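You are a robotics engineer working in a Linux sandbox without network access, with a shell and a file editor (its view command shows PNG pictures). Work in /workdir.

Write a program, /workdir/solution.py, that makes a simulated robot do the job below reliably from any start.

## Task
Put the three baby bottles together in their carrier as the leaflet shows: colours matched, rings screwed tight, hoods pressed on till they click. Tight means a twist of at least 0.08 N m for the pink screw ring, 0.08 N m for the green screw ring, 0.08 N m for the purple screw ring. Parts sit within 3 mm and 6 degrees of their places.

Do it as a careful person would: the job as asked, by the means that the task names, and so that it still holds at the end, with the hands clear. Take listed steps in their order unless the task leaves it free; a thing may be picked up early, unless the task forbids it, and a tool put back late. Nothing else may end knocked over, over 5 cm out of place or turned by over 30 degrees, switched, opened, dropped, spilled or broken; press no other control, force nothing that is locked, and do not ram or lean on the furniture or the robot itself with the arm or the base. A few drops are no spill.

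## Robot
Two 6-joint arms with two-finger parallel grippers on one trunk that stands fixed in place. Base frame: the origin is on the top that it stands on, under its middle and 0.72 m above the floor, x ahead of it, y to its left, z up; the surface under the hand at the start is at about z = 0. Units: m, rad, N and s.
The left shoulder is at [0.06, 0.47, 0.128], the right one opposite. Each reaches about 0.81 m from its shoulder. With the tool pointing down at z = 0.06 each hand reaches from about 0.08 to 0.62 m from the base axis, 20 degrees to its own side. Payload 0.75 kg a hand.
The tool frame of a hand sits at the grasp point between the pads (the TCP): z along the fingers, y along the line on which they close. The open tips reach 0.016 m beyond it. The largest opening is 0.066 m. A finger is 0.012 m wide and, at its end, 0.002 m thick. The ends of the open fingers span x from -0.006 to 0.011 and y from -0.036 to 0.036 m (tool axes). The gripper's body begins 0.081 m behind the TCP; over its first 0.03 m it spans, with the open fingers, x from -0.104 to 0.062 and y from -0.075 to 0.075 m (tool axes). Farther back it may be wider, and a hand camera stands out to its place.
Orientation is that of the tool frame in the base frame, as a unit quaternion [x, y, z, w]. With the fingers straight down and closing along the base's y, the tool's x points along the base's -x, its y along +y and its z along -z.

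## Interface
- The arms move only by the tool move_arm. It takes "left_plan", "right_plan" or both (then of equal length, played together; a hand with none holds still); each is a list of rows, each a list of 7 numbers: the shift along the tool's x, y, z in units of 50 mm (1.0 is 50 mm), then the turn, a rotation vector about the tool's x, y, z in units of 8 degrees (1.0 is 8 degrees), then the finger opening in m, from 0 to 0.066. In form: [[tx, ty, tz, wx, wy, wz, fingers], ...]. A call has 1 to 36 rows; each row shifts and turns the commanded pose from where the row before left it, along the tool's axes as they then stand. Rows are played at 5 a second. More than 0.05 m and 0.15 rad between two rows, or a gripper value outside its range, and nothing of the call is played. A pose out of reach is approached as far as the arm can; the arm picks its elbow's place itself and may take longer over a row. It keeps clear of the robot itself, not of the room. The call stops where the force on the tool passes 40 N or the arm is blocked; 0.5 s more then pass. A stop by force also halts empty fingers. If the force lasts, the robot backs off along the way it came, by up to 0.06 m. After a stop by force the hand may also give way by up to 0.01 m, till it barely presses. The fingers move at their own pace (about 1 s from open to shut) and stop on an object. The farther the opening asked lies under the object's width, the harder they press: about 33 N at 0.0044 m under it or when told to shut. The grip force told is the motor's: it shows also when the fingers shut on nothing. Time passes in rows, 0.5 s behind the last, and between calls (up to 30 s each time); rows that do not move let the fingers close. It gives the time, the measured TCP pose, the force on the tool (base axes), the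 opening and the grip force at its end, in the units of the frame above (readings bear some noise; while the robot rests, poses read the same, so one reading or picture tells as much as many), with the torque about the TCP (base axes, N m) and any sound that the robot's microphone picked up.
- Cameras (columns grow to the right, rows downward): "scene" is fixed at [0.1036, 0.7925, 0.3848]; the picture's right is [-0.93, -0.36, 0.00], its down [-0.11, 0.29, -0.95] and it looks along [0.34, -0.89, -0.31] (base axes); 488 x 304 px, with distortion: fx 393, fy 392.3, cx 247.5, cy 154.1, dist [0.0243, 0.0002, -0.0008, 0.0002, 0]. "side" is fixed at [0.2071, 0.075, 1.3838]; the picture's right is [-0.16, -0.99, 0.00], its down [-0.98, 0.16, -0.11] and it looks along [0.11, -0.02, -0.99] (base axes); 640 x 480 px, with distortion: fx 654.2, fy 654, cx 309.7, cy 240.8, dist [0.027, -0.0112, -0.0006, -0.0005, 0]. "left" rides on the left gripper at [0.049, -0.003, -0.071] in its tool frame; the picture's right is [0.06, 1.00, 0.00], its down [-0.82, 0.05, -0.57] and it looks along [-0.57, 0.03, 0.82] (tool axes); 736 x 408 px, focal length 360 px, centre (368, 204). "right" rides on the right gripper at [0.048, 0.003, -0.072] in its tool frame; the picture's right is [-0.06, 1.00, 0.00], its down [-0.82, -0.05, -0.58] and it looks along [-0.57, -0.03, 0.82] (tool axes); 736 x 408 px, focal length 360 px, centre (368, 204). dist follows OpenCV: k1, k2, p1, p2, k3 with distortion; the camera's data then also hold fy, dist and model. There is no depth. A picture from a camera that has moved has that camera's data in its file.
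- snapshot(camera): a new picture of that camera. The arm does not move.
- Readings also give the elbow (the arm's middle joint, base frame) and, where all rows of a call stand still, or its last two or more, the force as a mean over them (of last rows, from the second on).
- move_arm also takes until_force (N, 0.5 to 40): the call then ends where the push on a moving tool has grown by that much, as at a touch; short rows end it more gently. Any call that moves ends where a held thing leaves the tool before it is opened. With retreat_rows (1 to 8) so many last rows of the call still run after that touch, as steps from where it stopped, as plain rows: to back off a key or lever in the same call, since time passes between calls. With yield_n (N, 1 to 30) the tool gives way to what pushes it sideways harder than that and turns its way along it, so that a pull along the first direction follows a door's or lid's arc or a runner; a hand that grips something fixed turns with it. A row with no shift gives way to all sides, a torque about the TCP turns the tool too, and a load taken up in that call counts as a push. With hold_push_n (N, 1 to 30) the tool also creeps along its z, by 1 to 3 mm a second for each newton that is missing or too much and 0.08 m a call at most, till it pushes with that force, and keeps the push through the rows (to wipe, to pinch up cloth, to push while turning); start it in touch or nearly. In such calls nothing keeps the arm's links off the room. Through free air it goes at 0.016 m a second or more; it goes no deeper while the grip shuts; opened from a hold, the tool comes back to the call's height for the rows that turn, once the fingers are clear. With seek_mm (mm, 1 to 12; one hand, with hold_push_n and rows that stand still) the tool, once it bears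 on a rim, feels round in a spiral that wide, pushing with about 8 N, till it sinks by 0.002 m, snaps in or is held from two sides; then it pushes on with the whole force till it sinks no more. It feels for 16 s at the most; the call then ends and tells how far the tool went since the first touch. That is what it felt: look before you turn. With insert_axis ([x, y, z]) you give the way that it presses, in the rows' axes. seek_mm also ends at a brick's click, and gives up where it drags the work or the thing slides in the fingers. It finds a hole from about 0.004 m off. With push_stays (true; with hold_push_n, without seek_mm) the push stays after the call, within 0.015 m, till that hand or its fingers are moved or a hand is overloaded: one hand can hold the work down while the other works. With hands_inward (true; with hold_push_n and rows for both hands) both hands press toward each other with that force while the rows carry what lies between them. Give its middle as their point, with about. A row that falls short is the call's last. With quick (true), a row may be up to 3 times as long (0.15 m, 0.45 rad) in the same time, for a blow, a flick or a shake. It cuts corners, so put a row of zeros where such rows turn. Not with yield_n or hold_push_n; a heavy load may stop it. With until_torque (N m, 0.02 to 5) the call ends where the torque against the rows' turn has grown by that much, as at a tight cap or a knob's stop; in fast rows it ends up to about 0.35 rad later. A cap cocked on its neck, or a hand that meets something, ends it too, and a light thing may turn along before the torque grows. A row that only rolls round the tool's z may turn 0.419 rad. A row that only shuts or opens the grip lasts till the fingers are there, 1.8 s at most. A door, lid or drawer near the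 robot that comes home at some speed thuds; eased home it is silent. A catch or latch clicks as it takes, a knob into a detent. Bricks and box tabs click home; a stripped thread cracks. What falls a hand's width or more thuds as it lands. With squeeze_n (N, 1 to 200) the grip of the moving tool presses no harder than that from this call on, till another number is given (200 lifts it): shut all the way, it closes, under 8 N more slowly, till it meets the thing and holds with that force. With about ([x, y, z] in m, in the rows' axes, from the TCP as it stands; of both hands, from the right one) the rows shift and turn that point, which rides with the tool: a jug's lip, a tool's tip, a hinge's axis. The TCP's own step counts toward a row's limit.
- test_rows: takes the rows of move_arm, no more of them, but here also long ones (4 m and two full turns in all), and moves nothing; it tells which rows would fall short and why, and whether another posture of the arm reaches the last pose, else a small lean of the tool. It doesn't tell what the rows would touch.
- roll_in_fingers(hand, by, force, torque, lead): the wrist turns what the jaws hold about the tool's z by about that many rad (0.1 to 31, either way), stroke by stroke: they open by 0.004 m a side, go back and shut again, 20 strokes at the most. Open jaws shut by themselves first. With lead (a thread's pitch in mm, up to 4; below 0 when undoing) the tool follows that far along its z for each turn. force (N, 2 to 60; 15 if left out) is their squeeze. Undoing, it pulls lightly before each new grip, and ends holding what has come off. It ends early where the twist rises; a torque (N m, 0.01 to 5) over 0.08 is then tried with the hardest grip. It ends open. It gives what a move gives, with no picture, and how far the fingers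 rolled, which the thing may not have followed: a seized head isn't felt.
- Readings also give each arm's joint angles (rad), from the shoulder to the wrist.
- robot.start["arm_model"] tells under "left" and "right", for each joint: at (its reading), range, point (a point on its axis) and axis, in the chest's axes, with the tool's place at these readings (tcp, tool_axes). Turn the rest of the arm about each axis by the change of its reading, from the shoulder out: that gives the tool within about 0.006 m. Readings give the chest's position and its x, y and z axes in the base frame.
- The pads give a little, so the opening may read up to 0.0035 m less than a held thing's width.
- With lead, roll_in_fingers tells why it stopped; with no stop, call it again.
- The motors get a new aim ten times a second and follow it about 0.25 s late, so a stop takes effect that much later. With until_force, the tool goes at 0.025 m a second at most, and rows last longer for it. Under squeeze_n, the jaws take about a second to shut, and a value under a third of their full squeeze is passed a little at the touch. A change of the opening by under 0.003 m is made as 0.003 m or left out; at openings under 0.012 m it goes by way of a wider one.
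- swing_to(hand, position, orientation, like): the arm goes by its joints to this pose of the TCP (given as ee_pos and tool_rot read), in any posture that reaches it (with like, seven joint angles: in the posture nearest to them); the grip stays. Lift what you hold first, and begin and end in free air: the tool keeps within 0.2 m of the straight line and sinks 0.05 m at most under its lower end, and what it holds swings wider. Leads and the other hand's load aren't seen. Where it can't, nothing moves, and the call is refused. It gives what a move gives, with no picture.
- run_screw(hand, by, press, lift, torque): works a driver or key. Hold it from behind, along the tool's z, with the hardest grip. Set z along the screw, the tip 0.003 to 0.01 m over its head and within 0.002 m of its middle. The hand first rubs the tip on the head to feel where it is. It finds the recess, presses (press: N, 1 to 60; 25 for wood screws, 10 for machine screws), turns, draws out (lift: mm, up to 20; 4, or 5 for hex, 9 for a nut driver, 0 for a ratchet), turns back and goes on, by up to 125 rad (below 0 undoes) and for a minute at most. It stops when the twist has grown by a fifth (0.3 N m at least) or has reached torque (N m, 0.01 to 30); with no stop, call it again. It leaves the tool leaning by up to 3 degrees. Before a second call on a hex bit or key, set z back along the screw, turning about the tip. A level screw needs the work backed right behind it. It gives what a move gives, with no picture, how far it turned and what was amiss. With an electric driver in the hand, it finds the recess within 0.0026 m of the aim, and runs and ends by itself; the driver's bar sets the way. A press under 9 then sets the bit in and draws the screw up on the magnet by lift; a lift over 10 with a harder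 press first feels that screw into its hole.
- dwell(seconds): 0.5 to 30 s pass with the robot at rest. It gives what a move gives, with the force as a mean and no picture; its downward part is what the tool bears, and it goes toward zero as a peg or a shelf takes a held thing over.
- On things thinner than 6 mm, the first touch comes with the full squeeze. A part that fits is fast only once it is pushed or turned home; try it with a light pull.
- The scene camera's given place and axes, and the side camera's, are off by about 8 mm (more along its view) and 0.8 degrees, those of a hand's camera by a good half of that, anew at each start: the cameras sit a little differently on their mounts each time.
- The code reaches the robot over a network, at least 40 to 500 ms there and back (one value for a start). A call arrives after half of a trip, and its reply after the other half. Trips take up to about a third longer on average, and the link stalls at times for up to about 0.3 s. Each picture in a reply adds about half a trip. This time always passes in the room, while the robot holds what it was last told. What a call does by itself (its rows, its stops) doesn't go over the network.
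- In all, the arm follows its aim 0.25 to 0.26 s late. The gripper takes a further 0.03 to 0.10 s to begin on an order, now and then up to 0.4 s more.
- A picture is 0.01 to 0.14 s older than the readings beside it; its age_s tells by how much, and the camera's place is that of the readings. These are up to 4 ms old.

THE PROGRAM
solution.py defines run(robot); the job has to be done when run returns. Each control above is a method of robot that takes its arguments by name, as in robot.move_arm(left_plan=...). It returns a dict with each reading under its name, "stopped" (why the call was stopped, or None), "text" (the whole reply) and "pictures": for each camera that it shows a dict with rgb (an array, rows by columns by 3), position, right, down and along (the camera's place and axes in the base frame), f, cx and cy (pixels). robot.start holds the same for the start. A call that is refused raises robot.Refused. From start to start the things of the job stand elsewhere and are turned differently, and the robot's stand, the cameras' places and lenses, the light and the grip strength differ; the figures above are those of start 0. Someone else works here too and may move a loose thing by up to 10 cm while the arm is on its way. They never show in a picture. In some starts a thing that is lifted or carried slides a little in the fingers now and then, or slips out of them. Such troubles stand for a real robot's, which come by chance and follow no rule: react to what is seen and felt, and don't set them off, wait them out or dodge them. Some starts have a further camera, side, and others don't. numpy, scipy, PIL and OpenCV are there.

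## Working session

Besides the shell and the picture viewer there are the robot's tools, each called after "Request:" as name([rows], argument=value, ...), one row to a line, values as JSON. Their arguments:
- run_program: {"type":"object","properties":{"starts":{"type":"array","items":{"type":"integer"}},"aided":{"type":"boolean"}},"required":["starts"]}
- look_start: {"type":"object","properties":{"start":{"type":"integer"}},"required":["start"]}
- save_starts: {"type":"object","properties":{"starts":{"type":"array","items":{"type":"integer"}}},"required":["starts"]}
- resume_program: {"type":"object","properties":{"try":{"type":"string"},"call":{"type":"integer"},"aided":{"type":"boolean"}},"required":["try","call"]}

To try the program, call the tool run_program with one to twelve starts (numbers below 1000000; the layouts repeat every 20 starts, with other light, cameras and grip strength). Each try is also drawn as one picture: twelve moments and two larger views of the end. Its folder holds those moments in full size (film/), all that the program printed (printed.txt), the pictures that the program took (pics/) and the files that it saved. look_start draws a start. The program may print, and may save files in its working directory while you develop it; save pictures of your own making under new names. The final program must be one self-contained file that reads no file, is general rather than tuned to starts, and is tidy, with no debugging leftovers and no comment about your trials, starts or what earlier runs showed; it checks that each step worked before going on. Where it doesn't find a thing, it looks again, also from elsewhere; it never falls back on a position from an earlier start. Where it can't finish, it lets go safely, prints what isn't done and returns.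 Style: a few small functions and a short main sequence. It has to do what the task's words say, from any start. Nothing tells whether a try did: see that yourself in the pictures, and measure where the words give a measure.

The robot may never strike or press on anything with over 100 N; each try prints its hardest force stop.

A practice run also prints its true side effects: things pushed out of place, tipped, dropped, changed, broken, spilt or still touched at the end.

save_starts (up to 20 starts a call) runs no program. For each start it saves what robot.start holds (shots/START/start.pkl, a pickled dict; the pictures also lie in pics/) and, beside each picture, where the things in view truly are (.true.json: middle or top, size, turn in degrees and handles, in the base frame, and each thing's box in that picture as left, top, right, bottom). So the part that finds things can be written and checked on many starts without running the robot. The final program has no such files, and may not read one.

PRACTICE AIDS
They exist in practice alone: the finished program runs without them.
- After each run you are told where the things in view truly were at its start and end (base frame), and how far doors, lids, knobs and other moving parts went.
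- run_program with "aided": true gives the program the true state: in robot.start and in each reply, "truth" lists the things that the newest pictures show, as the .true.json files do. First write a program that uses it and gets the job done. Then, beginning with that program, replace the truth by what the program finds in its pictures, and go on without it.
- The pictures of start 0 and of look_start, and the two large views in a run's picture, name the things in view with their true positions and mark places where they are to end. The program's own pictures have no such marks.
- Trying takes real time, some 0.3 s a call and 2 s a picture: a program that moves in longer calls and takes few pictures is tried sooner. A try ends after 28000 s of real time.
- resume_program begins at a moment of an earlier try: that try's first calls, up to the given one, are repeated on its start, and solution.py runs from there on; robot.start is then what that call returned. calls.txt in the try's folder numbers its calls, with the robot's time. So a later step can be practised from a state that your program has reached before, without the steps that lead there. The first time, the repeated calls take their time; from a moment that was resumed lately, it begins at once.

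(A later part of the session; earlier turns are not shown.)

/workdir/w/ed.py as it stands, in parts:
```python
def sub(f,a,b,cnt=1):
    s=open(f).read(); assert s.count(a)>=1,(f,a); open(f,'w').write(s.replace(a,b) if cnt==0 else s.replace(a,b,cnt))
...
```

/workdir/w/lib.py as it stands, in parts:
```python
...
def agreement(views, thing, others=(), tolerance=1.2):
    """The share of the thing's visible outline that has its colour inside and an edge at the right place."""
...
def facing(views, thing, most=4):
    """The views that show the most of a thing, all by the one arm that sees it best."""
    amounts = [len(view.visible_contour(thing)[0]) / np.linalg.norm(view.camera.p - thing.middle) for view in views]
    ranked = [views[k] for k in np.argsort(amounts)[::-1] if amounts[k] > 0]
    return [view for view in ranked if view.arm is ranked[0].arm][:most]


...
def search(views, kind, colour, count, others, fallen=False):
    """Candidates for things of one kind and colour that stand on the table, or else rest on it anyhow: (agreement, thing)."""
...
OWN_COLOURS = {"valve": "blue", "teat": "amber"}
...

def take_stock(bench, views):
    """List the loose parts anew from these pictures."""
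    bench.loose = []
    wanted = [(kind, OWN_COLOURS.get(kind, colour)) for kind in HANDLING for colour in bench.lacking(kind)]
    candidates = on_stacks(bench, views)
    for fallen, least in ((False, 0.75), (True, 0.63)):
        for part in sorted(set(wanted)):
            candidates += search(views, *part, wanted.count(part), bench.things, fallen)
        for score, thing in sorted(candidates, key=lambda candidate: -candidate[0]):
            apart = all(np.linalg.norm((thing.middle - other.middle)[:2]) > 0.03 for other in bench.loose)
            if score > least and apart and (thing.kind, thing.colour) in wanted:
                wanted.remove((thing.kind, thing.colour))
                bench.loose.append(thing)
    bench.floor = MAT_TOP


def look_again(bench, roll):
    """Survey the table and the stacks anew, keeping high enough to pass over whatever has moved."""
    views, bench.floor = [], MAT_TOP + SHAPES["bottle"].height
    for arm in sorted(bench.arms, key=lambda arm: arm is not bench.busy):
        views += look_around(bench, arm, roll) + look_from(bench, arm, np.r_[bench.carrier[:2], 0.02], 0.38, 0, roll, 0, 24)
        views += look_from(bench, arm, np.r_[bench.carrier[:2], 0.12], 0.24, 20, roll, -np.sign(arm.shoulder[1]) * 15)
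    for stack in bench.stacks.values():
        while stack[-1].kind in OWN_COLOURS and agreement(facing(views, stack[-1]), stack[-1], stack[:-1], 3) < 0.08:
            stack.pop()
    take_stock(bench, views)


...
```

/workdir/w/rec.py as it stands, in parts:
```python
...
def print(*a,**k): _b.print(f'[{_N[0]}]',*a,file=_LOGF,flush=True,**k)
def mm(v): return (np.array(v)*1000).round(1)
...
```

```bash
cd /workdir/w; cat src/70_handle.py src/80_job.py; cat build.sh; cat x_right.py
```

```text
# ---------------------------------------------------------------- picking and placing

SHUT = 0.005


def measure_hold(bench, arm):
    """Take a picture of how the held thing sits in the fingers; whether it shows there."""
    thing, view = arm.held, arm.look()
    if thing.kind == "teat":
        thing.squash = np.clip((arm.opening + 0.0007) / (2 * thing.shape.radius_at(HANDLING["teat"].grip_height)), 0.6, 1)
    thing.pose = view.tool @ thing.hold
    fit([view], [thing], bench.things, (0.003, 0.001, 0.004, 0.04, 0.12, 0.01), 20, 24, view.tool @ upright(FINGERTIP))
    score = agreement([view], thing, bench.things, 2.5)
    hold = view.tool.inverse() @ thing.pose
    print("  hold", thing.name, round(score, 2), mm(arm.opening), mm(hold.p - thing.hold.p), deg(hold.axis, thing.hold.axis))  # dbg
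    keep("hold", bench, thing, [view])  # dbg
    if score >= 0.5:
        thing.hold = hold
    return score >= 0.5


def reach_in(arm, tool, tip=FINGERTIP):
    """Move the open fingers straight to tool, and exactly so at their tip."""
    arm.glide(arm.line(backed(tool, 0.005)), 0.015)
    arm.glide(arm.line(tool), 0.01)
    arm.trim(tip, tool.apply(tip))
    print("  at grip", mm(tool.inverse().apply(arm.tool.apply(tip)) - tip), deg(tool.axis, arm.tool.axis))  # dbg


def pick(bench, arm, thing, tilt, views):
    """Take one more look at thing from right before the fingers, grip it and lift it clear."""
    grip, rise = grip_on(thing.kind, tilt), bench.rise_over(thing)
    tool = bench.best_heading(arm, thing, grip, rise)[1]
    bench.travel(arm, arm.solve(drawn_back(tool, thing)))
    locate(bench, thing, views + [arm.look()])
    part = tool @ grip.inverse()
    thing.pose = Pose(thing.pose.p, swing(part.axis, thing.pose.axis) @ part.R)
    reach_in(arm, thing.pose @ grip)
    thing.hold = arm.tool.inverse() @ thing.pose
    thing.hold.p[1] = 0
    arm.set_grip(0, HANDLING[thing.kind].squeeze)
    print("  gripped", mm(arm.opening), arm.reply[f"{arm.side}_grip_force"])  # dbg
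    width = 2 * thing.shape.radius_at(HANDLING[thing.kind].grip_height)
    if not 0.65 * width < arm.opening < (2 * thing.shape.radius if thing.tilt > FALLEN else width) + 0.003:
        raise Trouble(f"the {thing.name} is not between the fingers")
    arm.held = thing
    bench.loose.remove(thing)
    arm.glide(arm.line(arm.tool.shifted(UP * rise)), 0.015)
    if not measure_hold(bench, arm):
        raise Trouble(f"the {thing.name} does not sit in the {arm.side} hand")


def carried_to(arm, tool, place):
    """The pose nearest to tool in which the held thing has its foot and axis as place has."""
    part = tool @ arm.held.hold
    return Pose(place.p, swing(part.axis, place.axis) @ part.R) @ arm.held.hold.inverse()


def sight_stack(bench, arm, view, stack):
    """Where the next part has to go, as one picture of a socket's contents shows it: (x, y)."""
    top, arm.held.pose = stack[-1], view.tool @ arm.held.hold
    before = top.pose.p  # dbg
    for part in stack[1:][-2:]:
        fit([view], [part], [arm.held, *bench.others(part)], (0.003, 0.003, 0.0005, 0.01, 0.01, 0.01), 8)
    witnesses = [top] if top.kind != "socket" else [each[0] for each in bench.stacks.values()]
    score = max(agreement([view], part, [arm.held, *bench.others(part)], 2) for part in witnesses)
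    print("  stack", top.name, round(score, 2), mm(top.pose.p - before))  # dbg
    keep("stack", bench, top, [view])  # dbg
    if score < 0.4:
        raise Trouble(f"the {top.name} is not where it was")
    return ((top.pose.p + stack[-2].pose.p) / 2 if top.kind == "teat" else top.point(top.shape.height))[:2]


def bring_over(bench, arm, place, stack=()):
    """Carry the held thing over place, by way of a look at the stack there. Returns the tool pose that sets it down."""
    thing = arm.held
    thing.pose = place
    rise = bench.rise_over(thing)
    cost, tool = bench.best_heading(arm, thing, thing.hold.inverse(), rise)
    if cost == np.inf:
        raise Trouble(f"the {arm.side} hand cannot set the {thing.name} down there")
    above = tool.shifted(UP * rise)
    beside = sorted((above.shifted(above.R[:, 1] * side) for side in (0.05, -0.05)), key=lambda pose: np.linalg.norm(pose.p - arm.tool.p))
    for pose in [*beside, *(pose.shifted(UP * 0.03) for pose in beside), backed(above, 0, 0.06)] if stack else []:
        views = look_closely(bench, arm, pose)
        if views:
            place = upright(np.r_[sight_stack(bench, arm, views[0], stack), place.p[2]])
            break
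    bench.travel(arm, arm.solve(above))
    if not measure_hold(bench, arm) and stack:
        raise Trouble(f"the {thing.name} does not sit in the {arm.side} hand")
    return carried_to(arm, tool, place)


def foot_gap(arm, tool):
    """Where the held thing's foot is, from where tool sets it down."""
    return arm.tool.apply(arm.held.hold.p) - tool.apply(arm.held.hold.p)


def lower_to(arm, tool, height, upward=0.0015):
    """Bring the held thing's foot this high, and exactly over where tool sets it down."""
    arm.glide(arm.line(tool.shifted(UP * (height + 0.005))), 0.012)
    arm.glide(arm.line(tool.shifted(UP * (height + 0.001))), 0.012)
    arm.trim(arm.held.hold.p, tool.apply(arm.held.hold.p) + UP * height, 0.0005, upward)
    print("  lowered", mm(foot_gap(arm, tool)), deg((arm.tool @ arm.held.hold).axis))  # dbg


def feel_in(arm, tool, inside):
    """Sink the held thing in light steps; where it meets an edge, lift it a little and try beside it. Whether it got inside.

    The shoulder does the sinking: it is level with the bottles' necks, so it moves the hand straight down there.
    """
    foot, edges = arm.held.hold.p, 0
    target = tool.apply(foot)
    while (height := foot_gap(arm, tool)[2]) > inside and edges < 4:
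        arm.nudge(foot, target + UP * (height - 0.007), SHOULDER_AND_WRIST, 3)
        print("    peck", mm(foot_gap(arm, tool)))  # dbg
        if foot_gap(arm, tool)[2] > max(height - 0.002, inside):
            edges += 1
            target = tool.apply(foot) + spin(2, 2.1 * edges)[0] * 0.0007
            arm.nudge(foot, target + UP * (height + 0.004), SHOULDER_AND_WRIST, 3)
            arm.trim(foot, target + UP * (height + 0.003), 0.0005, 0.002)
            print("    peck", "UP", mm(foot_gap(arm, tool))[2:])  # dbg
    return height <= inside


def push_home(arm, tool, rest, force):
    """Lower the held thing to where it rests and push, the harder the longer it stays high; whether it got there."""
    if foot_gap(arm, tool)[2] > rest + 0.004:
        arm.follow(arm.line(tool.shifted(UP * rest), 0.004), 0.005)
    for extra in (0, 0, 0.5, 1, 2):
        arm.bear(force * (1 + extra))
        print("    push", arm.force, mm(foot_gap(arm, tool)), arm.reply[f"{arm.side}_contact_force"])  # dbg
        if foot_gap(arm, tool)[2] < rest + 0.0015:
            break
    arm.bear(0)
    return foot_gap(arm, tool)[2] < rest + 0.003


def let_go(bench, arm):
    """Open the fingers, and count the thing as loose where it was."""
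    thing = arm.held
    thing.pose = arm.tool @ thing.hold
    arm.held, thing.hold, thing.squash = None, None, 1
    bench.loose.append(thing)
    arm.set_grip(WIDE_OPEN)


def set_down(bench, arm, place):
    thing, tool = arm.held, bring_over(bench, arm, place)
    lower_to(arm, tool, 0.002)
    arm.nudge(thing.hold.p, place.p - UP * 0.0005)
    let_go(bench, arm)
    look_back_at(bench, arm, thing)


def insert(bench, arm, colour):
    """Put the held part onto the stack in this socket. A hood is let fall the last bit, which centres it."""
    thing, handling = arm.held, HANDLING[arm.held.kind]
    for _ in range(4):
        tool = bring_over(bench, arm, bench.seat(thing.kind, colour), bench.stacks[colour])
        above = arm.tool
        if thing.kind == "hood":
            lower_to(arm, tool, handling.mouth + 0.0015, 0.0007)
            break
        lower_to(arm, tool, handling.mouth + 0.0035)
        if feel_in(arm, tool, handling.inside) and push_home(arm, tool, handling.rest, handling.push):
            if not measure_hold(bench, arm) or thing.pose.p[2] < bench.next_on(colour).pose.p[2] + 0.004:
                break
        arm.glide(arm.line(above), 0.01)
    else:
        raise Trouble(f"the {thing.name} does not go in")
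    let_go(bench, arm)
    thing.pose = bench.next_on(colour).pose
    look_back_at(bench, arm, thing)


def is_seated(bench, thing, colour, over, tilt=5):
    """Whether thing is on its seat, no more than over too high and tilted by no more than so many degrees."""
    gap = thing.pose.p - bench.seat(thing.kind, colour).p
    print("  SEAT", thing.name, colour, mm([np.hypot(*gap[:2]), gap[2]]), deg(thing.pose.axis))  # dbg
    return np.hypot(*gap[:2]) < 0.005 and gap[2] < over and angle_between(thing.pose.axis, UP) < np.radians(tilt)


# ---------------------------------------------------------------- screwing and pressing

ROLL_TIP = FINGERTIP * [0, 1, 1]
TIGHT = 0.125


def best_stroke(bench, ring, teat):
    """The arm, grip and run of headings that turn the ring farthest with the least tilt of the hand."""
    options = []
    for arm, tilt in itertools.product(bench.arms, (0, 6, 9, 12, 15, 18)):
        grip = grip_at(0.012, tilt, ROLL_TIP)
        ahead = np.arctan2(*(ring.pose.p - arm.shoulder)[1::-1])
        for half in range(135 if tilt == 0 else 60, 29, -15):
            headings = ahead + np.radians(np.arange(half, -half - 1, -15))
            tools = [headed(ring.pose, heading) @ grip for heading in headings]
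            if all(bench.grip_cost(arm, ring, tool, 0) < np.inf and arm.solve(drawn_back(tool, teat)) is not None for tool in tools):
                options.append((half - 5 * tilt, arm, grip, headings))
                break
    if not options:
        raise Trouble(f"no hand can turn the {ring.name}")
    return max(options, key=lambda option: option[0])[1:]


def sweep(arm, place, grip, headings, pace=0.035):
    """Turn the hand about the upright axis at place, through these headings."""
    path = [arm.solve(headed(place, heading) @ grip) for heading in headings]
    if any(q is None for q in path):
        raise Trouble(f"the {arm.side} hand has no room to turn")
    arm.follow(path, pace, arm.force)


def is_tight(twists):
    return len(twists) >= 3 and np.mean(twists[-3:]) > TIGHT and min(twists[-3:]) > 0.08


def stroke(arm, place, grip, headings, force, friction):
    """Grip the ring, turn it while bearing down so that the bottle holds still, and let go. Returns the twists felt."""
    tip, twists = (place @ grip).apply(ROLL_TIP), []
    arm.trim(ROLL_TIP, tip, 0.0012, 0.002)
    arm.set_grip(0, HANDLING["ring"].squeeze)
    if arm.opening < 0.04:
        raise Trouble("the ring is not between the fingers")
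    arm.bear(force)
    for part in np.array_split(headings[1:], max(len(headings) // 3, 4)):
        sweep(arm, place.shifted(UP * (arm.tool.apply(ROLL_TIP) - tip)[2]), grip, part, 0.025)
        twists.append(arm.twist - friction)
        print("    turn", force, mm(arm.tool.apply(ROLL_TIP) - tip), round(twists[-1], 2), arm.reply[f"{arm.side}_contact_force"], mm(arm.opening))  # dbg
        if is_tight(twists) or arm.tool.apply(ROLL_TIP)[2] < tip[2] - 0.01:
            break
    arm.bear(0)
    arm.set_grip(WIDE_OPEN)
    return twists


def screw_on(bench, ring, colour):
    """Screw the ring down until the twist, less the wrist's own friction, is well over what counts as tight."""
    ring.pose, teat = upright(np.r_[ring.pose.p[:2], bench.seat("ring", colour).p[2]]), bench.stacks[colour][-1]
    arm, grip, headings = best_stroke(bench, ring, teat)
    print("SCREW", arm.side, deg(grip.axis, -UP), len(headings))  # dbg
    tool = headed(ring.pose, headings[-1]) @ grip
    bench.travel(arm, arm.solve(drawn_back(tool, teat)))
    arm.glide(arm.line(tool), 0.012)
    frictions, twists, turned = [], [], 0
    while turned < 22 and not is_tight(twists):
        sweep(arm, ring.pose, grip, headings[::-1])
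        frictions.append(-arm.twist)
        twists += stroke(arm, ring.pose, grip, headings, 14 if turned < 1 else 20 if turned < 14 else 28, np.mean(frictions))
        turned += headings[0] - headings[-1]
        print("  stroke", round(np.degrees(turned)), np.array(frictions))  # dbg
    look_back_at(bench, arm, ring)
    if not (is_seated(bench, ring, colour, 0.0025) and is_tight(twists)):
        raise Trouble(f"the {ring.name} does not get tight")


def press_on(bench, hood, colour):
    """Press on the hood's top with the shut fingers, harder and harder, until it clicks."""
    options = [(*bench.best_heading(arm, hood, grip_at(hood.shape.height, tilt), 0), arm, tilt) for arm in bench.arms for tilt in TILTS[:5]]
    cost, tool, arm, _ = min(options, key=lambda option: option[0] + (option[3] / 12) ** 2)
    if cost == np.inf:
        raise Trouble(f"no hand can press the {hood.name}")
    print("PRESS", arm.side, _)  # dbg
    top = tool.apply(FINGERTIP)
    bench.travel(arm, arm.solve(backed(tool, 0.014)))
    arm.set_grip(0, 15)
    arm.glide(arm.line(backed(tool, 0.005)), 0.01)
    arm.trim(FINGERTIP, top + UP * 0.003, 0.001, 0.002)
    arm.nudge(FINGERTIP, top, SHOULDER_AND_WRIST)
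    for force in range(8, 33, 4):
        arm.play([arm.aim] * 3, force)
        print("    press", force, mm(arm.tool.apply(FINGERTIP) - top), arm.reply[f"{arm.side}_contact_force"])  # dbg
        if bench.has_clicked(colour) or arm.reply[f"{arm.side}_contact_force"][2] > 31:
            break
    arm.play([arm.aim] * 3, 0)
    arm.glide(arm.line(backed(tool, 0.014)), 0.015)
    arm.set_grip(WIDE_OPEN)
    look_back_at(bench, arm, hood)
    if not (bench.has_clicked(colour) and is_seated(bench, hood, colour, 0.003, 8)):
        raise Trouble(f"the {hood.name} did not click")


# ---------------------------------------------------------------- the job

def is_ready(bench, thing, colour):
    """Whether thing rests in its place. A ring that is this low has caught the thread, and must not be lifted again."""
    if thing.kind == "ring" or bench.has_clicked(colour):
        return is_seated(bench, thing, colour, 0.0085, 10)
    return is_seated(bench, thing, colour, 0.0034)


def fit_part(bench, thing, colour):
    """Bring one part to its socket, by way of the mat if need be, and make it fast."""
    place, views = bench.seat(thing.kind, colour), []
    for _ in range(12):
        if is_ready(bench, thing, colour):
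            break
        cost, arm, tilt, goal = bench.next_carry(thing, place)
        if not views or views[0].arm is not arm:
            views = side_look(bench, arm, thing)
            locate(bench, thing, views)
            continue
        print("CARRY", thing.name, "to", colour, arm.side, tilt, round(cost, 1), "direct" if goal is place else mm(goal.p))  # dbg
        bench.setbacks.append((thing.name, arm, tilt))
        pick(bench, arm, thing, tilt, views)
        if goal is place:
            insert(bench, arm, colour)
        else:
            set_down(bench, arm, goal)
        bench.setbacks.pop()
        views = []
    else:
        raise Trouble(f"the {thing.name} does not sit right")
    keep("step", bench)  # dbg
    if thing.kind == "ring":
        screw_on(bench, thing, colour)
    if thing.kind == "hood" and not bench.has_clicked(colour):
        press_on(bench, thing, colour)
    bench.loose.remove(thing)
    bench.stacks[colour].append(thing)


def free_hand(bench, arm):
    """Set down on the mat what the hand still holds, or else open it and draw it back."""
    arm.wait(1)
    if arm.held and arm.opening > SHUT:
        arm.withdraw(UP * 0.02)
        for place in (place for tilt in (0, 20, 88, 180) for place in bench.free_places(arm.held, tilt)):
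            if bench.best_heading(arm, replace(arm.held, pose=place), arm.held.hold.inverse(), 0.027)[0] < np.inf:
                return set_down(bench, arm, place)
    arm.held = None
    arm.set_grip(WIDE_OPEN)
    arm.withdraw(-arm.tool.axis * 0.05)


def assemble(bench):
    """Fit the parts in the leaflet's order. After a step that did not work, free the hand and look at everything anew."""
    lost = False
    for attempt in range(16):
        try:
            if lost:
                free_hand(bench, bench.busy)
                look_again(bench, (0, 30, -30)[attempt % 3])
            for kind in HANDLING:
                while bench.lacking(kind):
                    keep("step", bench)  # dbg
                    fit_part(bench, *bench.next_part(kind))
            return
        except Trouble as trouble:
            print(f"Trying again, as {trouble}.")
            lost = True


def stand_clear(bench):
    for arm in sorted(bench.arms, key=lambda arm: arm is not bench.busy):
        for step in (free_hand, Bench.park):
            try:
                step(bench, arm)
            except (Trouble, bench.robot.Refused) as trouble:
                print(f"While standing clear, {trouble}.")


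def run(robot):
    robot = _Rec(robot)  # dbg
    bench = Bench(robot)
    try:
        take_stock(bench, learn_arms(bench))
        assemble(bench)
    except (Trouble, robot.Refused) as trouble:
        print(f"Giving up, as {trouble}.")
    except Exception: print(traceback.format_exc())  # dbg
    stand_clear(bench)
    missing = [f"{kind} of the {colour} bottle" for kind in HANDLING for colour in bench.lacking(kind)]
    print("Not done: " + ", ".join(missing) if missing else "All three bottles are together.")
#!/bin/bash
# ./build.sh dev [extra files]: src + recorder (+ experiment overriding run) ; no argument: final build
cd /workdir
if [ -z "$1" ]; then cat w/src/*.py | grep -v '# dbg$' > solution.py; else shift; (cat w/src/*.py w/rec.py; [ -n "$1" ] && cat "$@") > solution.py; fi
cat w/src/*.py | grep -v '# dbg$' > w/lib.py
python3 -m py_compile solution.py

def topple(bench,thing,to):
    for place in bench.free_places(thing)[:10]:
        mid=(thing.tilt+to)/2
        best=min(((*bench.best_carry(thing,g,bench.arms,[mid,-mid,mid+7,-mid-7,mid-7,7-mid]),g) for g in [thing.shape.resting(place.p,to,h) for h in (90,270,135,225)]),key=lambda o:o[0])
        if best[0]<np.inf: break
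    else: raise Trouble('cannot topple')
    cost,arm,tilt,goal=best
    views=side_look(bench,arm,thing); locate(bench,thing,views)
    print('TOPPLE',thing.name,to,arm.side,round(tilt))
    pick(bench,arm,thing,tilt,views); set_down(bench,arm,goal)

_fit=fit_part; _todo={'valve':[100],'teat':[95],'ring':[88,160],'hood':[88,170]}
def fit_part(bench,thing,colour):
    while _todo[thing.kind] and len(bench.lacking(thing.kind))==(1 if thing.kind in ('valve','teat') else 3):
        topple(bench,thing,_todo[thing.kind].pop(0))
    _fit(bench,thing,colour)

def run(robot):
    bench=resumed(robot,'026_start16',244)
    try: assemble(bench)
    except Exception: print(traceback.format_exc())
```

```bash
cd /workdir/w; cat ed.py; cat > /tmp/e1.py <<'EOF'
from ed import *
sub(S,'''    for stack in bench.stacks.values():
        while stack[-1].kind in OWN_COLOURS and agreement(facing(views, stack[-1]), stack[-1], stack[:-1], 3) < 0.08:
            stack.pop()
    take_stock(bench, views)
''','''    take_stock(bench, views)
    for stack in bench.stacks.values():
        recheck_stack(bench, views, stack)
''')
sub(S,'''def look_again(bench, roll):''','''def recheck_stack(bench, views, stack):
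    """Count as loose again the teat and valve that no longer show on this stack, but do on the table."""
    while (top := stack[-1]).kind in OWN_COLOURS and agreement(facing(views, top), top, stack[:-1], 3) < 0.08:
        strays = [thing for score, thing in search(views, top.kind, top.colour, 1, bench.things, True) if score > 0.63]
        if not strays:
            break
        stack.pop()
        bench.loose.append(strays[0])
        print("stray", top.name, mm(strays[0].middle))  # dbg


def look_again(bench, roll):''')
EOF
PYTHONPATH=. python3 /tmp/e1.py; cd /workdir; w/build.sh dev && echo ok; cat w/rec.py | head -80
```

```text
def sub(f,a,b,cnt=1):
    s=open(f).read(); assert s.count(a)>=1,(f,a); open(f,'w').write(s.replace(a,b) if cnt==0 else s.replace(a,b,cnt))
def between(f,a,b,new):
    s=open(f).read(); i=s.index(a); j=s.index(b,i) if b else len(s); open(f,'w').write(s[:i]+new+s[j:])
G,V,A,C,P,S,H,J=['/workdir/w/src/'+n+'.py' for n in ('10_geom','20_vision','30_arm','40_calib','50_plan','60_skills','70_handle','80_job')]
ok

import pickle as _pk, builtins as _b, time, re, traceback
np.set_printoptions(precision=2, suppress=True, linewidth=200)
_N=[0]
class _Rec:
    def __init__(s,robot):
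        s._r=robot; s.Refused=robot.Refused; s.start=robot.start; s._f=open('rec.pkl','wb'); s._put('start',{},robot.start)
    def _put(s,name,kw,o):
        o=dict(o); o['pictures']={c:{k:v for k,v in p.items() if k!='rgb'} for c,p in o.get('pictures',{}).items()}
        _pk.dump((name,kw,o),s._f); s._f.flush()
        extra=[l for l in o.get('text','').split('\n') if not re.match(r'(time_s|left[_ ]|right[_ ]|chest)',l)]
        if name not in ('start','snapshot') and extra: print('   TEXT',name,' | '.join(extra)[:400])
    def __getattr__(s,name):
        fn=getattr(s._r,name)
        def call(**kw):
            o=fn(**kw); _N[0]+=1; s._put(name,kw,o); return o
        return call
_LOGF=open('log.txt','w'); _STF=open('state.pkl','wb')
def print(*a,**k): _b.print(f'[{_N[0]}]',*a,file=_LOGF,flush=True,**k)
def mm(v): return (np.array(v)*1000).round(1)
def deg(a,b=UP): return round(float(np.degrees(angle_between(a,b))),1)
def tup(t): return (t.kind,t.colour,t.pose.p,t.pose.R,None if t.hold is None else (t.hold.p,t.hold.R),t.squash)
def keep(tag,bench,thing=None,views=()):
    _pk.dump(dict(tag=tag,call=_N[0],thing=thing and tup(thing),loose=[tup(t) for t in bench.loose],stacks={c:[tup(t) for t in s] for c,s in bench.stacks.items()},carrier=bench.carrier,
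      arms=[dict(calibration=a.calibration,lags=a.lags,aim=a.aim,sent=a.sent,force=a.force,grip=a.grip,given=(a.given_mount.p,a.given_mount.R),shoulder=a.shoulder,held=a.held and tup(a.held)) for a in bench.arms],busy=bench.busy and bench.busy.side,views=[v.call for v in views]),_STF); _STF.flush()

def _loads(f):
    f=open(f,'rb'); out=[]
    while True:
        try: out.append(_pk.load(f))
        except EOFError: return out
def untup(t): return Thing(t[0],t[1],Pose(t[2],t[3]),None if t[4] is None else Pose(*t[4]),*t[5:])
def resumed(robot,run,call):
    """Bench as it was at a kept 'step' state; the record of the earlier calls is copied."""
    R=_loads(f'/workdir/runs/{run}/rec.pkl')[:call+1]; st=[s for s in _loads(f'/workdir/runs/{run}/state.pkl') if s['call']==call and s['tag']=='step'][-1]
    rec=_Rec(robot); rec._f=open('rec.pkl','wb'); rec.start=R[0][2]
    for r in R: _pk.dump(r,rec._f)
    _N[0]=call; b=Bench(rec); b.carrier=st['carrier']; b.floor=MAT_TOP
    b.loose=[untup(t) for t in st['loose']]; b.stacks={c:[untup(t) for t in s] for c,s in st['stacks'].items()}
    last=next(r[2] for r in R[::-1] if r[0] not in ('snapshot','test_rows'))
    for a,d in zip(b.arms,st['arms']):
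        a.calibration,a.lags,a.aim,a.grip=d['calibration'],d['lags'],d['aim'],d['grip']; a.sent=d.get('sent',d['aim']); a.force=d.get('force',0); a.read(last)
        a.held=d['held'] and untup(d['held'])
        if st['busy']==a.side: b.busy=a
    return b
```

Request:
run_program(starts=[18,19,22,23,28,29])

```text
start 18: the program ran to its end; ended at 1725 s after 1009 calls; force stops 0; side effects: none; picture: runs/030_start18/film.png
truly, at the start (base frame, m): pink baby bottle middle [0.513, 0.295, 0.06], turned 179.0 degrees; air valve middle [0.191, 0.279, 0.016], turned 33.0 degrees; rubber teat middle [0.188, 0.063, 0.025], turned -154.0 degrees; green baby bottle middle [0.526, 0.214, 0.06], turned -176.0 degrees; air valve middle [0.292, 0.175, 0.021], turned 94.0 degrees; rubber teat middle [0.256, 0.019, 0.029], turned 33.0 degrees; purple baby bottle middle [0.409, 0.227, 0.06], turned -81.0 degrees; air valve middle [0.261, 0.265, 0.021], turned -143.0 degrees; rubber teat middle [0.222, -0.094, 0.029], turned 175.0 degrees; pink screw ring middle [0.48, -0.227, 0.02], turned 154.0 degrees; pink bottle hood middle [0.5, -0.305, 0.031], turned -87.0 degrees; green screw ring middle [0.4, -0.215, 0.02], turned -92.0 degrees; green bottle hood middle [0.422, -0.307, 0.031], turned 171.0 degrees; purple screw ring middle [0.263, -0.174, 0.02], turned 72.0 degrees; purple bottle hood middle [0.311, -0.279, 0.031], turned -101.0 degrees; bottle carrier middle [0.385, -0.01, 0.026], turned -90.0 degrees
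truly, at the end (base frame, m): pink baby bottle middle [0.385, 0.077, 0.068], turned 55.0 degrees; air valve middle [0.384, -0.099, 0.122], turned 24.0 degrees; rubber teat middle [0.384, -0.012, 0.144], turned -7.0 degrees; green baby bottle middle [0.384, -0.011, 0.068], turned -166.0 degrees; air valve middle [0.384, -0.011, 0.122], turned 124.0 degrees; rubber teat middle [0.385, 0.077, 0.144], turned -55.0 degrees; purple baby bottle middle [0.384, -0.099, 0.068], turned 93.0 degrees; air valve middle [0.385, 0.077, 0.122], turned 80.0 degrees; rubber teat middle [0.384, -0.099, 0.144], turned 2.0 degrees; pink screw ring middle [0.385, 0.077, 0.121], turned -102.0 degrees; pink bottle hood middle [0.385, 0.077, 0.149], turned 33.0 degrees; green screw ring middle [0.384, -0.011, 0.121], turned 84.0 degrees; green bottle hood middle [0.384, -0.011, 0.149], turned -150.0 degrees; purple screw ring middle [0.384, -0.099, 0.121], turned 63.0 degrees; purple bottle hood middle [0.384, -0.099, 0.149], turned -84.0 degrees; purple towel middle [0.309, 0.54, 0.013], its own corners [[0.376, 0.369, 0.007], [0.442, 0.633, 0.003], [0.211, 0.708, 0.005], [0.175, 0.452, 0.003]], 53% lying open

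start 19: the program ran to its end; ended at 1772 s after 865 calls; force stops 0; side effects: none; picture: runs/030_start19/film.png
truly, at the start (base frame, m): pink baby bottle middle [0.479, 0.275, 0.06], turned -88.0 degrees; air valve middle [0.208, 0.285, 0.021], turned 123.0 degrees; rubber teat middle [0.22, 0.079, 0.029], turned -52.0 degrees; green baby bottle middle [0.555, 0.278, 0.06], turned -144.0 degrees; air valve middle [0.283, 0.234, 0.021], turned -47.0 degrees; rubber teat middle [0.135, 0.01, 0.021], turned 28.0 degrees; purple baby bottle middle [0.369, 0.207, 0.06], turned 57.0 degrees; air valve middle [0.222, 0.156, 0.021], turned 173.0 degrees; rubber teat middle [0.193, -0.077, 0.026], turned -170.0 degrees; pink screw ring middle [0.43, -0.266, 0.02], turned 98.0 degrees; pink bottle hood middle [0.5, -0.305, 0.031], turned -87.0 degrees; green screw ring middle [0.353, -0.222, 0.02], turned 1.0 degrees; green bottle hood middle [0.429, -0.338, 0.031], turned -81.0 degrees; purple screw ring middle [0.201, -0.204, 0.019], turned 176.0 degrees; purple bottle hood middle [0.277, -0.292, 0.031], turned -122.0 degrees; bottle carrier middle [0.385, -0.01, 0.026], turned -90.0 degrees
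truly, at the end (base frame, m): pink baby bottle middle [0.385, 0.077, 0.068], turned 96.0 degrees; air valve middle [0.385, 0.077, 0.122], turned -7.0 degrees; rubber teat middle [0.384, 0.077, 0.144], turned -166.0 degrees; green baby bottle middle [0.384, -0.012, 0.068], turned 36.0 degrees; air valve middle [0.384, -0.012, 0.122], turned 177.0 degrees; rubber teat middle [0.385, -0.098, 0.144], turned -59.0 degrees; purple baby bottle middle [0.385, -0.098, 0.068], turned -117.0 degrees; air valve middle [0.385, -0.098, 0.122], turned 12.0 degrees; rubber teat middle [0.384, -0.011, 0.144], turned -33.0 degrees; pink screw ring middle [0.385, 0.077, 0.121], turned 132.0 degrees; pink bottle hood middle [0.385, 0.077, 0.149], turned -4.0 degrees; green screw ring middle [0.384, -0.012, 0.121], turned 106.0 degrees; green bottle hood middle [0.384, -0.012, 0.149], turned -42.0 degrees; purple screw ring middle [0.385, -0.098, 0.121], turned 103.0 degrees; purple bottle hood middle [0.385, -0.098, 0.149], turned -123.0 degrees; purple towel middle [0.309, 0.54, 0.013], its own corners [[0.376, 0.369, 0.007], [0.442, 0.633, 0.003], [0.211, 0.708, 0.005], [0.175, 0.452, 0.003]], 53% lying open

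start 22: the program ran to its end; ended at 1857 s after 983 calls; force stops 0; side effects: none; picture: runs/030_start22/film.png
truly, at the start (base frame, m): pink baby bottle middle [0.514, 0.191, 0.06], turned 137.0 degrees; air valve middle [0.224, 0.249, 0.021], turned 8.0 degrees; rubber teat middle [0.271, 0.07, 0.029], turned -78.0 degrees; green baby bottle middle [0.389, 0.293, 0.06], turned -27.0 degrees; air valve middle [0.241, -0.016, 0.021], turned 97.0 degrees; rubber teat middle [0.137, -0.024, 0.021], turned -9.0 degrees; purple baby bottle middle [0.371, 0.206, 0.06], turned -136.0 degrees; air valve middle [0.124, 0.142, 0.013], turned -54.0 degrees; rubber teat middle [0.253, -0.087, 0.029], turned -3.0 degrees; pink screw ring middle [0.341, -0.315, 0.02], turned 178.0 degrees; pink bottle hood middle [0.523, -0.339, 0.031], turned 48.0 degrees; green screw ring middle [0.39, -0.213, 0.02], turned 148.0 degrees; green bottle hood middle [0.424, -0.308, 0.031], turned -84.0 degrees; purple screw ring middle [0.222, -0.191, 0.02], turned 58.0 degrees; purple bottle hood middle [0.234, -0.29, 0.031], turned -28.0 degrees; bottle carrier middle [0.385, -0.01, 0.026], turned -90.0 degrees
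truly, at the end (base frame, m): pink baby bottle middle [0.385, 0.077, 0.068], turned -14.0 degrees; air valve middle [0.385, 0.076, 0.122], turned -127.0 degrees; rubber teat middle [0.384, 0.077, 0.144], turned -75.0 degrees; green baby bottle middle [0.385, -0.011, 0.068], turned -71.0 degrees; air valve middle [0.385, -0.099, 0.122], turned -50.0 degrees; rubber teat middle [0.386, -0.098, 0.144], turned -112.0 degrees; purple baby bottle middle [0.385, -0.099, 0.068], turned 112.0 degrees; air valve middle [0.385, -0.011, 0.122], turned -81.0 degrees; rubber teat middle [0.385, -0.01, 0.144], turned -45.0 degrees; pink screw ring middle [0.385, 0.077, 0.121], turned -50.0 degrees; pink bottle hood middle [0.385, 0.077, 0.149], turned 174.0 degrees; green screw ring middle [0.385, -0.011, 0.121], turned -113.0 degrees; green bottle hood middle [0.385, -0.011, 0.149], turned -40.0 degrees; purple screw ring middle [0.385, -0.099, 0.121], turned 90.0 degrees; purple bottle hood middle [0.385, -0.099, 0.149], turned -29.0 degrees; purple towel middle [0.309, 0.54, 0.013], its own corners [[0.376, 0.369, 0.007], [0.442, 0.633, 0.003], [0.211, 0.708, 0.005], [0.175, 0.452, 0.003]], 53% lying open

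start 23: the program ran to its end; ended at 1981 s after 1131 calls; force stops 0; side effects: none; picture: runs/030_start23/film.png
truly, at the start (base frame, m): pink baby bottle middle [0.485, 0.295, 0.06], turned -91.0 degrees; air valve middle [0.214, 0.209, 0.021], turned -87.0 degrees; rubber teat middle [0.213, -0.078, 0.029], turned -164.0 degrees; green baby bottle middle [0.517, 0.209, 0.06], turned -69.0 degrees; air valve middle [0.197, 0.097, 0.018], turned 63.0 degrees; rubber teat middle [0.282, 0.013, 0.029], turned -103.0 degrees; purple baby bottle middle [0.329, 0.281, 0.06], turned -110.0 degrees; air valve middle [0.248, 0.279, 0.021], turned -21.0 degrees; rubber teat middle [0.182, -0.16, 0.021], turned 116.0 degrees; pink screw ring middle [0.485, -0.261, 0.02], turned -16.0 degrees; pink bottle hood middle [0.507, -0.336, 0.031], turned 103.0 degrees; green screw ring middle [0.4, -0.215, 0.02], turned -92.0 degrees; green bottle hood middle [0.368, -0.309, 0.031], turned -118.0 degrees; purple screw ring middle [0.278, -0.185, 0.02], turned -83.0 degrees; purple bottle hood middle [0.207, -0.336, 0.031], turned 149.0 degrees; bottle carrier middle [0.385, -0.01, 0.026], turned -90.0 degrees
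truly, at the end (base frame, m): pink baby bottle middle [0.384, 0.078, 0.068], turned 123.0 degrees; air valve middle [0.386, -0.011, 0.122], turned -111.0 degrees; rubber teat middle [0.385, -0.011, 0.144], turned 95.0 degrees; green baby bottle middle [0.385, -0.011, 0.068], turned -132.0 degrees; air valve middle [0.383, -0.099, 0.122], turned -175.0 degrees; rubber teat middle [0.383, 0.078, 0.144], turned -174.0 degrees; purple baby bottle middle [0.384, -0.098, 0.068], turned -55.0 degrees; air valve middle [0.383, 0.078, 0.122], turned -136.0 degrees; rubber teat middle [0.383, -0.098, 0.144], turned -45.0 degrees; pink screw ring middle [0.384, 0.078, 0.121], turned 79.0 degrees; pink bottle hood middle [0.384, 0.078, 0.149], turned -151.0 degrees; green screw ring middle [0.385, -0.011, 0.121], turned 42.0 degrees; green bottle hood middle [0.385, -0.011, 0.149], turned -89.0 degrees; purple screw ring middle [0.384, -0.098, 0.121], turned -77.0 degrees; purple bottle hood middle [0.384, -0.098, 0.149], turned 146.0 degrees; purple towel middle [0.309, 0.54, 0.013], its own corners [[0.376, 0.369, 0.007], [0.442, 0.633, 0.003], [0.211, 0.708, 0.005], [0.175, 0.452, 0.003]], 53% lying open

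start 28: the program ran to its end; ended at 1717 s after 1009 calls; force stops 0; side effects: none; picture: runs/030_start28/film.png
truly, at the start (base frame, m): pink baby bottle middle [0.523, 0.325, 0.06], turned 49.0 degrees; air valve middle [0.133, 0.079, 0.013], turned -86.0 degrees; rubber teat middle [0.141, 0.0, 0.021], turned 125.0 degrees; green baby bottle middle [0.367, 0.219, 0.06], turned 0.0 degrees; air valve middle [0.256, 0.269, 0.021], turned 10.0 degrees; rubber teat middle [0.251, -0.084, 0.029], turned 97.0 degrees; purple baby bottle middle [0.404, 0.302, 0.06], turned 82.0 degrees; air valve middle [0.194, 0.245, 0.017], turned -88.0 degrees; rubber teat middle [0.211, 0.042, 0.029], turned 9.0 degrees; pink screw ring middle [0.488, -0.214, 0.02], turned -174.0 degrees; pink bottle hood middle [0.522, -0.316, 0.031], turned -154.0 degrees; green screw ring middle [0.4, -0.215, 0.02], turned -92.0 degrees; green bottle hood middle [0.346, -0.284, 0.031], turned -76.0 degrees; purple screw ring middle [0.228, -0.271, 0.02], turned -9.0 degrees; purple bottle hood middle [0.163, -0.18, 0.023], turned 118.0 degrees; bottle carrier middle [0.385, -0.01, 0.026], turned -90.0 degrees
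truly, at the end (base frame, m): pink baby bottle middle [0.384, 0.077, 0.068], turned -124.0 degrees; air valve middle [0.385, -0.099, 0.122], turned 66.0 degrees; rubber teat middle [0.384, 0.077, 0.144], turned -36.0 degrees; green baby bottle middle [0.384, -0.011, 0.068], turned -115.0 degrees; air valve middle [0.384, 0.077, 0.122], turned -125.0 degrees; rubber teat middle [0.385, -0.011, 0.144], turned -31.0 degrees; purple baby bottle middle [0.384, -0.099, 0.068], turned -82.0 degrees; air valve middle [0.384, -0.01, 0.122], turned -156.0 degrees; rubber teat middle [0.385, -0.099, 0.144], turned -155.0 degrees; pink screw ring middle [0.384, 0.077, 0.121], turned -47.0 degrees; pink bottle hood middle [0.384, 0.077, 0.149], turned -50.0 degrees; green screw ring middle [0.384, -0.011, 0.121], turned -27.0 degrees; green bottle hood middle [0.384, -0.011, 0.149], turned -46.0 degrees; purple screw ring middle [0.384, -0.099, 0.121], turned 52.0 degrees; purple bottle hood middle [0.384, -0.099, 0.149], turned 88.0 degrees; purple towel middle [0.309, 0.54, 0.013], its own corners [[0.376, 0.369, 0.007], [0.442, 0.633, 0.003], [0.211, 0.708, 0.005], [0.175, 0.452, 0.003]], 53% lying open

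start 29: the program ran to its end; ended at 1796 s after 994 calls; force stops 0; side effects: none; picture: runs/030_start29/film.png
truly, at the start (base frame, m): pink baby bottle middle [0.544, 0.181, 0.06], turned -117.0 degrees; air valve middle [0.197, -0.065, 0.018], turned 73.0 degrees; rubber teat middle [0.117, 0.035, 0.021], turned -74.0 degrees; green baby bottle middle [0.463, 0.124, 0.06], turned -89.0 degrees; air valve middle [0.276, -0.085, 0.021], turned -45.0 degrees; rubber teat middle [0.181, 0.052, 0.021], turned 71.0 degrees; purple baby bottle middle [0.401, 0.216, 0.06], turned -48.0 degrees; air valve middle [0.117, -0.232, 0.013], turned -159.0 degrees; rubber teat middle [0.21, -0.175, 0.029], turned -149.0 degrees; pink screw ring middle [0.515, -0.32, 0.02], turned 96.0 degrees; pink bottle hood middle [0.327, -0.426, 0.031], turned 103.0 degrees; green screw ring middle [0.465, -0.397, 0.02], turned -177.0 degrees; green bottle hood middle [0.405, -0.329, 0.031], turned -10.0 degrees; purple screw ring middle [0.257, -0.272, 0.02], turned -113.0 degrees; purple bottle hood middle [0.248, -0.44, 0.031], turned 10.0 degrees; bottle carrier middle [0.385, -0.11, 0.026], turned -90.0 degrees
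truly, at the end (base frame, m): pink baby bottle middle [0.385, -0.022, 0.068], turned 21.0 degrees; air valve middle [0.384, -0.11, 0.122], turned -5.0 degrees; rubber teat middle [0.384, -0.198, 0.144], turned -155.0 degrees; green baby bottle middle [0.385, -0.11, 0.068], turned 130.0 degrees; air valve middle [0.384, -0.199, 0.122], turned 80.0 degrees; rubber teat middle [0.385, -0.024, 0.144], turned 66.0 degrees; purple baby bottle middle [0.384, -0.198, 0.068], turned -153.0 degrees; air valve middle [0.385, -0.023, 0.122], turned 32.0 degrees; rubber teat middle [0.384, -0.111, 0.144], turned 56.0 degrees; pink screw ring middle [0.385, -0.022, 0.121], turned 160.0 degrees; pink bottle hood middle [0.385, -0.022, 0.149], turned 167.0 degrees; green screw ring middle [0.385, -0.11, 0.121], turned -79.0 degrees; green bottle hood middle [0.385, -0.11, 0.149], turned 21.0 degrees; purple screw ring middle [0.384, -0.198, 0.121], turned -63.0 degrees; purple bottle hood middle [0.384, -0.198, 0.149], turned 43.0 degrees; purple towel middle [0.309, 0.44, 0.013], its own corners [[0.376, 0.269, 0.007], [0.442, 0.533, 0.003], [0.211, 0.608, 0.005], [0.175, 0.352, 0.003]], 53% lying open
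```

```bash
cd /workdir; cp -r w/src w/src_030; for k in 18 19 22 23 28 29; do echo "== $k"; grep 'Trying\|Giving\|Traceback\|Not done\|All three\|missing\|While\|stray\|thud\|crack' runs/030_start$k/log.txt | cut -c1-200; done
```

```text
== 18
[58] missing []
[672] Trying again, as the green ring does not get tight.
[700] missing []
[1009] All three bottles are together.
== 19
[58] missing []
[781] Trying again, as the purple hood is not where it was.
[809] missing []
[865] All three bottles are together.
== 22
[58] missing []
[163] Trying again, as the right arm was stopped: stopped in row 7 (right hand): the held thing left the tool; the commanded pose is now the measured one.
[193] missing []
[284] Trying again, as the blue valve is not where it was.
[312] missing []
[983] All three bottles are together.
== 23
[58] missing []
[158] Trying again, as the right arm was stopped: stopped in row 5 (right hand): the held thing left the tool; the commanded pose is now the measured one.
[188] missing []
[738] Trying again, as the ring is not between the fingers.
[766] missing []
[780] Trying again, as the ring is not between the fingers.
[808] missing []
[1131] All three bottles are together.
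== 28
[58] missing []
[194] Trying again, as the blue valve is not between the fingers.
[222] missing []
[1009] All three bottles are together.
== 29
[58] missing []
[163] Trying again, as the left arm was stopped: stopped in row 5 (left hand): the held thing left the tool; the commanded pose is now the measured one.
[193] missing []
[389]    TEXT move_arm heard: thud | stopped in row 12 (right hand): the held thing left the tool; the commanded pose is now the measured one
[389] Trying again, as the right arm was stopped: stopped in row 12 (right hand): the held thing left the tool; the commanded pose is now the measured one.
[417] missing []
[994] All three bottles are together.
```

```bash
cd /workdir; cat w/pk.sh; echo; awk -F'[][]' '$2>=585 && $2<=760' runs/030_start18/log.txt | cut -c1-170 | grep -v 'peck\|found\|on stack' | head -120
```

```text
#!/bin/bash
# pk.sh RUN c0 c1 : compact log
awk -v a=$2 -v b=$3 '{c=substr($1,2)+0} c>=a&&c<=b' /workdir/runs/$1/log.txt | grep -v '^ ' | sed 's/  */ /g; s/\[ /[/g; s/ \]/]/g' | awk '$2=="peck"{printf "%s%s",(p?"":$1" peck "),$3" "$4" "$5; p=1; next} {if(p)print ""; p=0; print}' | cut -c1-${4:-330}

[585]     turn 20 [-2.1 -3.  -6.4] 0.11 [-4.3, -9.3, 14.7] 47.9
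[586]     turn 20 [ -6.   -3.1 -16.2] -0.01 [-5.1, -8.6, 13.0] 46.8
[588]   stroke 720 [0.11 0.13 0.13 0.15 0.13 0.14 0.14 0.11]
[601]     turn 20 [-1.6 -4.8 -3.1] 0.2 [7.1, 6.9, 14.2] 47.9
[602]     turn 20 [-3.  -3.3 -6.5] 0.1 [1.2, -1.7, 18.1] 47.9
[603]     turn 20 [ -7.3  -2.7 -17.4] 0.0 [-7.7, -10.9, 12.7] 46.1
[605]   stroke 810 [0.11 0.13 0.13 0.15 0.13 0.14 0.14 0.11 0.16]
[618]     turn 28 [ -4.6 -12.9 -24.7] 0.05 [-4.3, -9.8, 9.2] 43.6
[620]   stroke 900 [0.11 0.13 0.13 0.15 0.13 0.14 0.14 0.11 0.16 0.14]
[629]     turn 28 [ -5.1 -11.3 -20.8] 0.19 [7.5, 5.8, 17.8] 45.0
[631]   stroke 990 [0.11 0.13 0.13 0.15 0.13 0.14 0.14 0.11 0.16 0.14 0.12]
[637]     turn 28 [ -4.8 -11.6 -20.7] 0.19 [5.4, 2.9, 14.1] 44.6
[639]   stroke 1080 [0.11 0.13 0.13 0.15 0.13 0.14 0.14 0.11 0.16 0.14 0.12 0.09]
[645]     turn 28 [ -4.8 -13.2 -24.4] -0.02 [7.4, 5.7, 13.2] 43.9
[647]   stroke 1170 [0.11 0.13 0.13 0.15 0.13 0.14 0.14 0.11 0.16 0.14 0.12 0.09 0.16]
[655]     turn 28 [ -5.5 -10.6 -22.1] 0.18 [7.0, 7.2, 16.8] 44.6
[657]   stroke 1260 [0.11 0.13 0.13 0.15 0.13 0.14 0.14 0.11 0.16 0.14 0.12 0.09 0.16 0.15]
[666]     turn 28 [ -3.7 -10.6 -20.3] -0.01 [9.4, 7.4, 15.5] 45.4
[668]   stroke 1350 [0.11 0.13 0.13 0.15 0.13 0.14 0.14 0.11 0.16 0.14 0.12 0.09 0.16 0.15 0.13]
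[672]   locate green ring 0.91 [382.2 -10.2 109.2] moved [ 0.8 -1.2 -0.6] 0.6
[672]   SEAT green ring green [ 1.6 -0.6] 0.6
[672] Trying again, as the green ring does not get tight.
[700] missing []
[700]   SEAT green ring green [ 1.8 -0.5] 0.5
[700] SCREW right 6.0 7
[709]     turn 14 [-1.4 -2.4 -2. ] 0.17 [3.5, 2.8, 10.4] 48.2
[710]     turn 14 [-1.  -0.3 -2.7] 0.1 [5.6, 7.9, 16.4] 48.2
[711]     turn 14 [-1.  -0.4 -2.8] 0.11 [-4.2, -8.0, 10.6] 48.2
[713]   stroke 90 [0.12]
[717]   locate green ring 0.89 [382.1 -10.2 109.4] moved [-0.2  0.3 -0.4] 0.3
[717]   SEAT green ring green [ 1.6 -0.4] 0.3
[717]   SEAT pink ring pink [ 319.7 -101.3] 0.5
[719]   locate pink ring 0.94 [ 477.9 -225.1    7.2] moved [ 0.4  0.8 -1.2] 0.4
[719]   SEAT pink ring pink [ 319.1 -102.6] 0.4
[719] CARRY pink ring to pink right 0 2.7 [242.6  20.    8. ]
[721]   locate pink ring 0.96 [ 477.8 -225.1    7.3] moved [-0.1  0.   0.1] 0.5
[731]   at grip [ 0.1 -0.7  0.8] 1.3
[733]   gripped 49.0 27.1
[735]   hold pink ring 0.92 49.0 [-0.   0.  -0.5] 0.5
[737]   hold pink ring 0.94 48.2 [0.1 0.  0.1] 0.2
[739]   lowered [-0.3 -0.1  3.2] 0.3
[745]   locate pink ring 0.96 [242.4  20.3   8.7] moved [ 0.3  0.5 -0.7] 0.1
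[745]   SEAT pink ring pink [ 151.9 -101.1] 0.1
[748]   locate pink ring 0.93 [242.3  21.    8.8] moved [-0.1  0.7  0.1] 0.1
[748]   SEAT pink ring pink [ 151.7 -101. ] 0.1
[748] CARRY pink ring to pink left 0 0.0 direct
[750]   locate pink ring 0.95 [242.3  21.    9. ] moved [-0.   0.   0.2] 0.3
[755]   at grip [-0.3 -0.4 -0. ] 0.4
[757]   gripped 49.0 26.9
[759]   hold pink ring 0.94 49.0 [-0.3  0.1 -0. ] 0.4
```

```bash
cd /workdir; awk -F'[][]' '$2>=700 && $2<=850' runs/030_start23/log.txt | cut -c1-170 | grep -v 'peck\|found' | head -90
```

```text
[704]     turn 20 [ 0.4 -0.4  3.7] 0.0 [7.4, 9.1, 16.6] 47.9
[705]     turn 20 [ 0.4 -0.8  3.6] -0.02 [8.9, 10.1, 16.4] 47.9
[706]     turn 20 [-0.1 -1.3  3.5] 0.01 [-4.8, -8.5, 9.3] 47.9
[707]     turn 20 [ 1.4 -0.3  2.1] 0.0 [-6.9, -9.4, 15.9] 47.9
[709]   stroke 360 [0.15 0.12 0.14 0.1  0.12 0.13]
[722]     turn 20 [ 1.3 -2.5  4.4] 0.08 [-0.3, -2.8, 13.2] 47.9
[723]     turn 20 [ 0.8 -2.6  4.2] 0.04 [1.5, 0.9, 13.8] 47.9
[724]     turn 20 [ 0.2 -1.5  3.7] 0.03 [-5.0, -8.3, 14.7] 47.9
[725]     turn 20 [ 0.3 -0.7  3.7] 0.01 [-3.6, -6.3, 19.3] 47.9
[727]   stroke 420 [0.15 0.12 0.14 0.1  0.12 0.13 0.11]
[738] Trying again, as the ring is not between the fingers.
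[766] on stack pink ring 0.45 [383.1  82.3  93.9]
[766] on stack green ring 0.87 [387.8  -5.9 111. ]
[766] on stack purple hood 0.47 [386.7 -95.8 109.8]
[766] missing []
[766]   SEAT green ring green [0.5 1.2] 0.2
[766] SCREW right 6.0 5
[780] Trying again, as the ring is not between the fingers.
[808] on stack pink ring 0.48 [383.3  83.1  92.7]
[808] on stack green ring 0.87 [388.2  -6.6 110.2]
[808] on stack purple hood 0.78 [386.  -96.6  96. ]
[808] missing []
[808]   SEAT green ring green [0.7 0.4] 0.6
[808] SCREW right 6.0 5
[818]     turn 14 [-0.9 -1.8 -0.4] 0.02 [-5.1, -7.5, 10.7] 48.5
[819]     turn 14 [-2.1 -2.3 -0.3] 0.02 [3.8, 3.5, 8.1] 48.5
[820]     turn 14 [-2.3 -2.  -0.6] -0.04 [-3.4, -5.6, 11.2] 48.2
[821]     turn 14 [-2.4 -1.7 -1. ] 0.0 [-3.5, -7.8, 10.5] 48.2
[823]   stroke 60 [0.14]
[831]     turn 20 [-2.2 -2.6 -2. ] 0.04 [-0.6, -2.5, 18.4] 47.9
[832]     turn 20 [-2.5 -2.4 -2. ] -0.01 [-0.4, -2.9, 17.6] 47.9
[833]     turn 20 [-3.  -2.  -2.4] 0.05 [-4.9, -7.5, 15.9] 47.9
[834]     turn 20 [-3.2 -1.8 -2.6] 0.08 [1.3, -0.2, 19.0] 47.9
[836]   stroke 120 [0.14 0.11]
[842]     turn 20 [-1.8 -2.6 -1.6] 0.11 [3.2, 3.0, 19.4] 47.9
[843]     turn 20 [-2.9 -3.8 -2.2] 0.18 [7.0, 8.0, 14.2] 47.9
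[844]     turn 20 [-3.2 -2.9 -5.2] 0.17 [0.1, -2.4, 17.8] 47.9
[846]   stroke 180 [0.14 0.11 0.13]
[850]   locate green ring 0.88 [387.9  -7.2 108.8] moved [-0.3 -0.6 -1. ] 0.4
[850]   SEAT green ring green [ 0.9 -1. ] 0.4
[850]   SEAT pink ring pink [ 353.5 -101.6] 0.2
```

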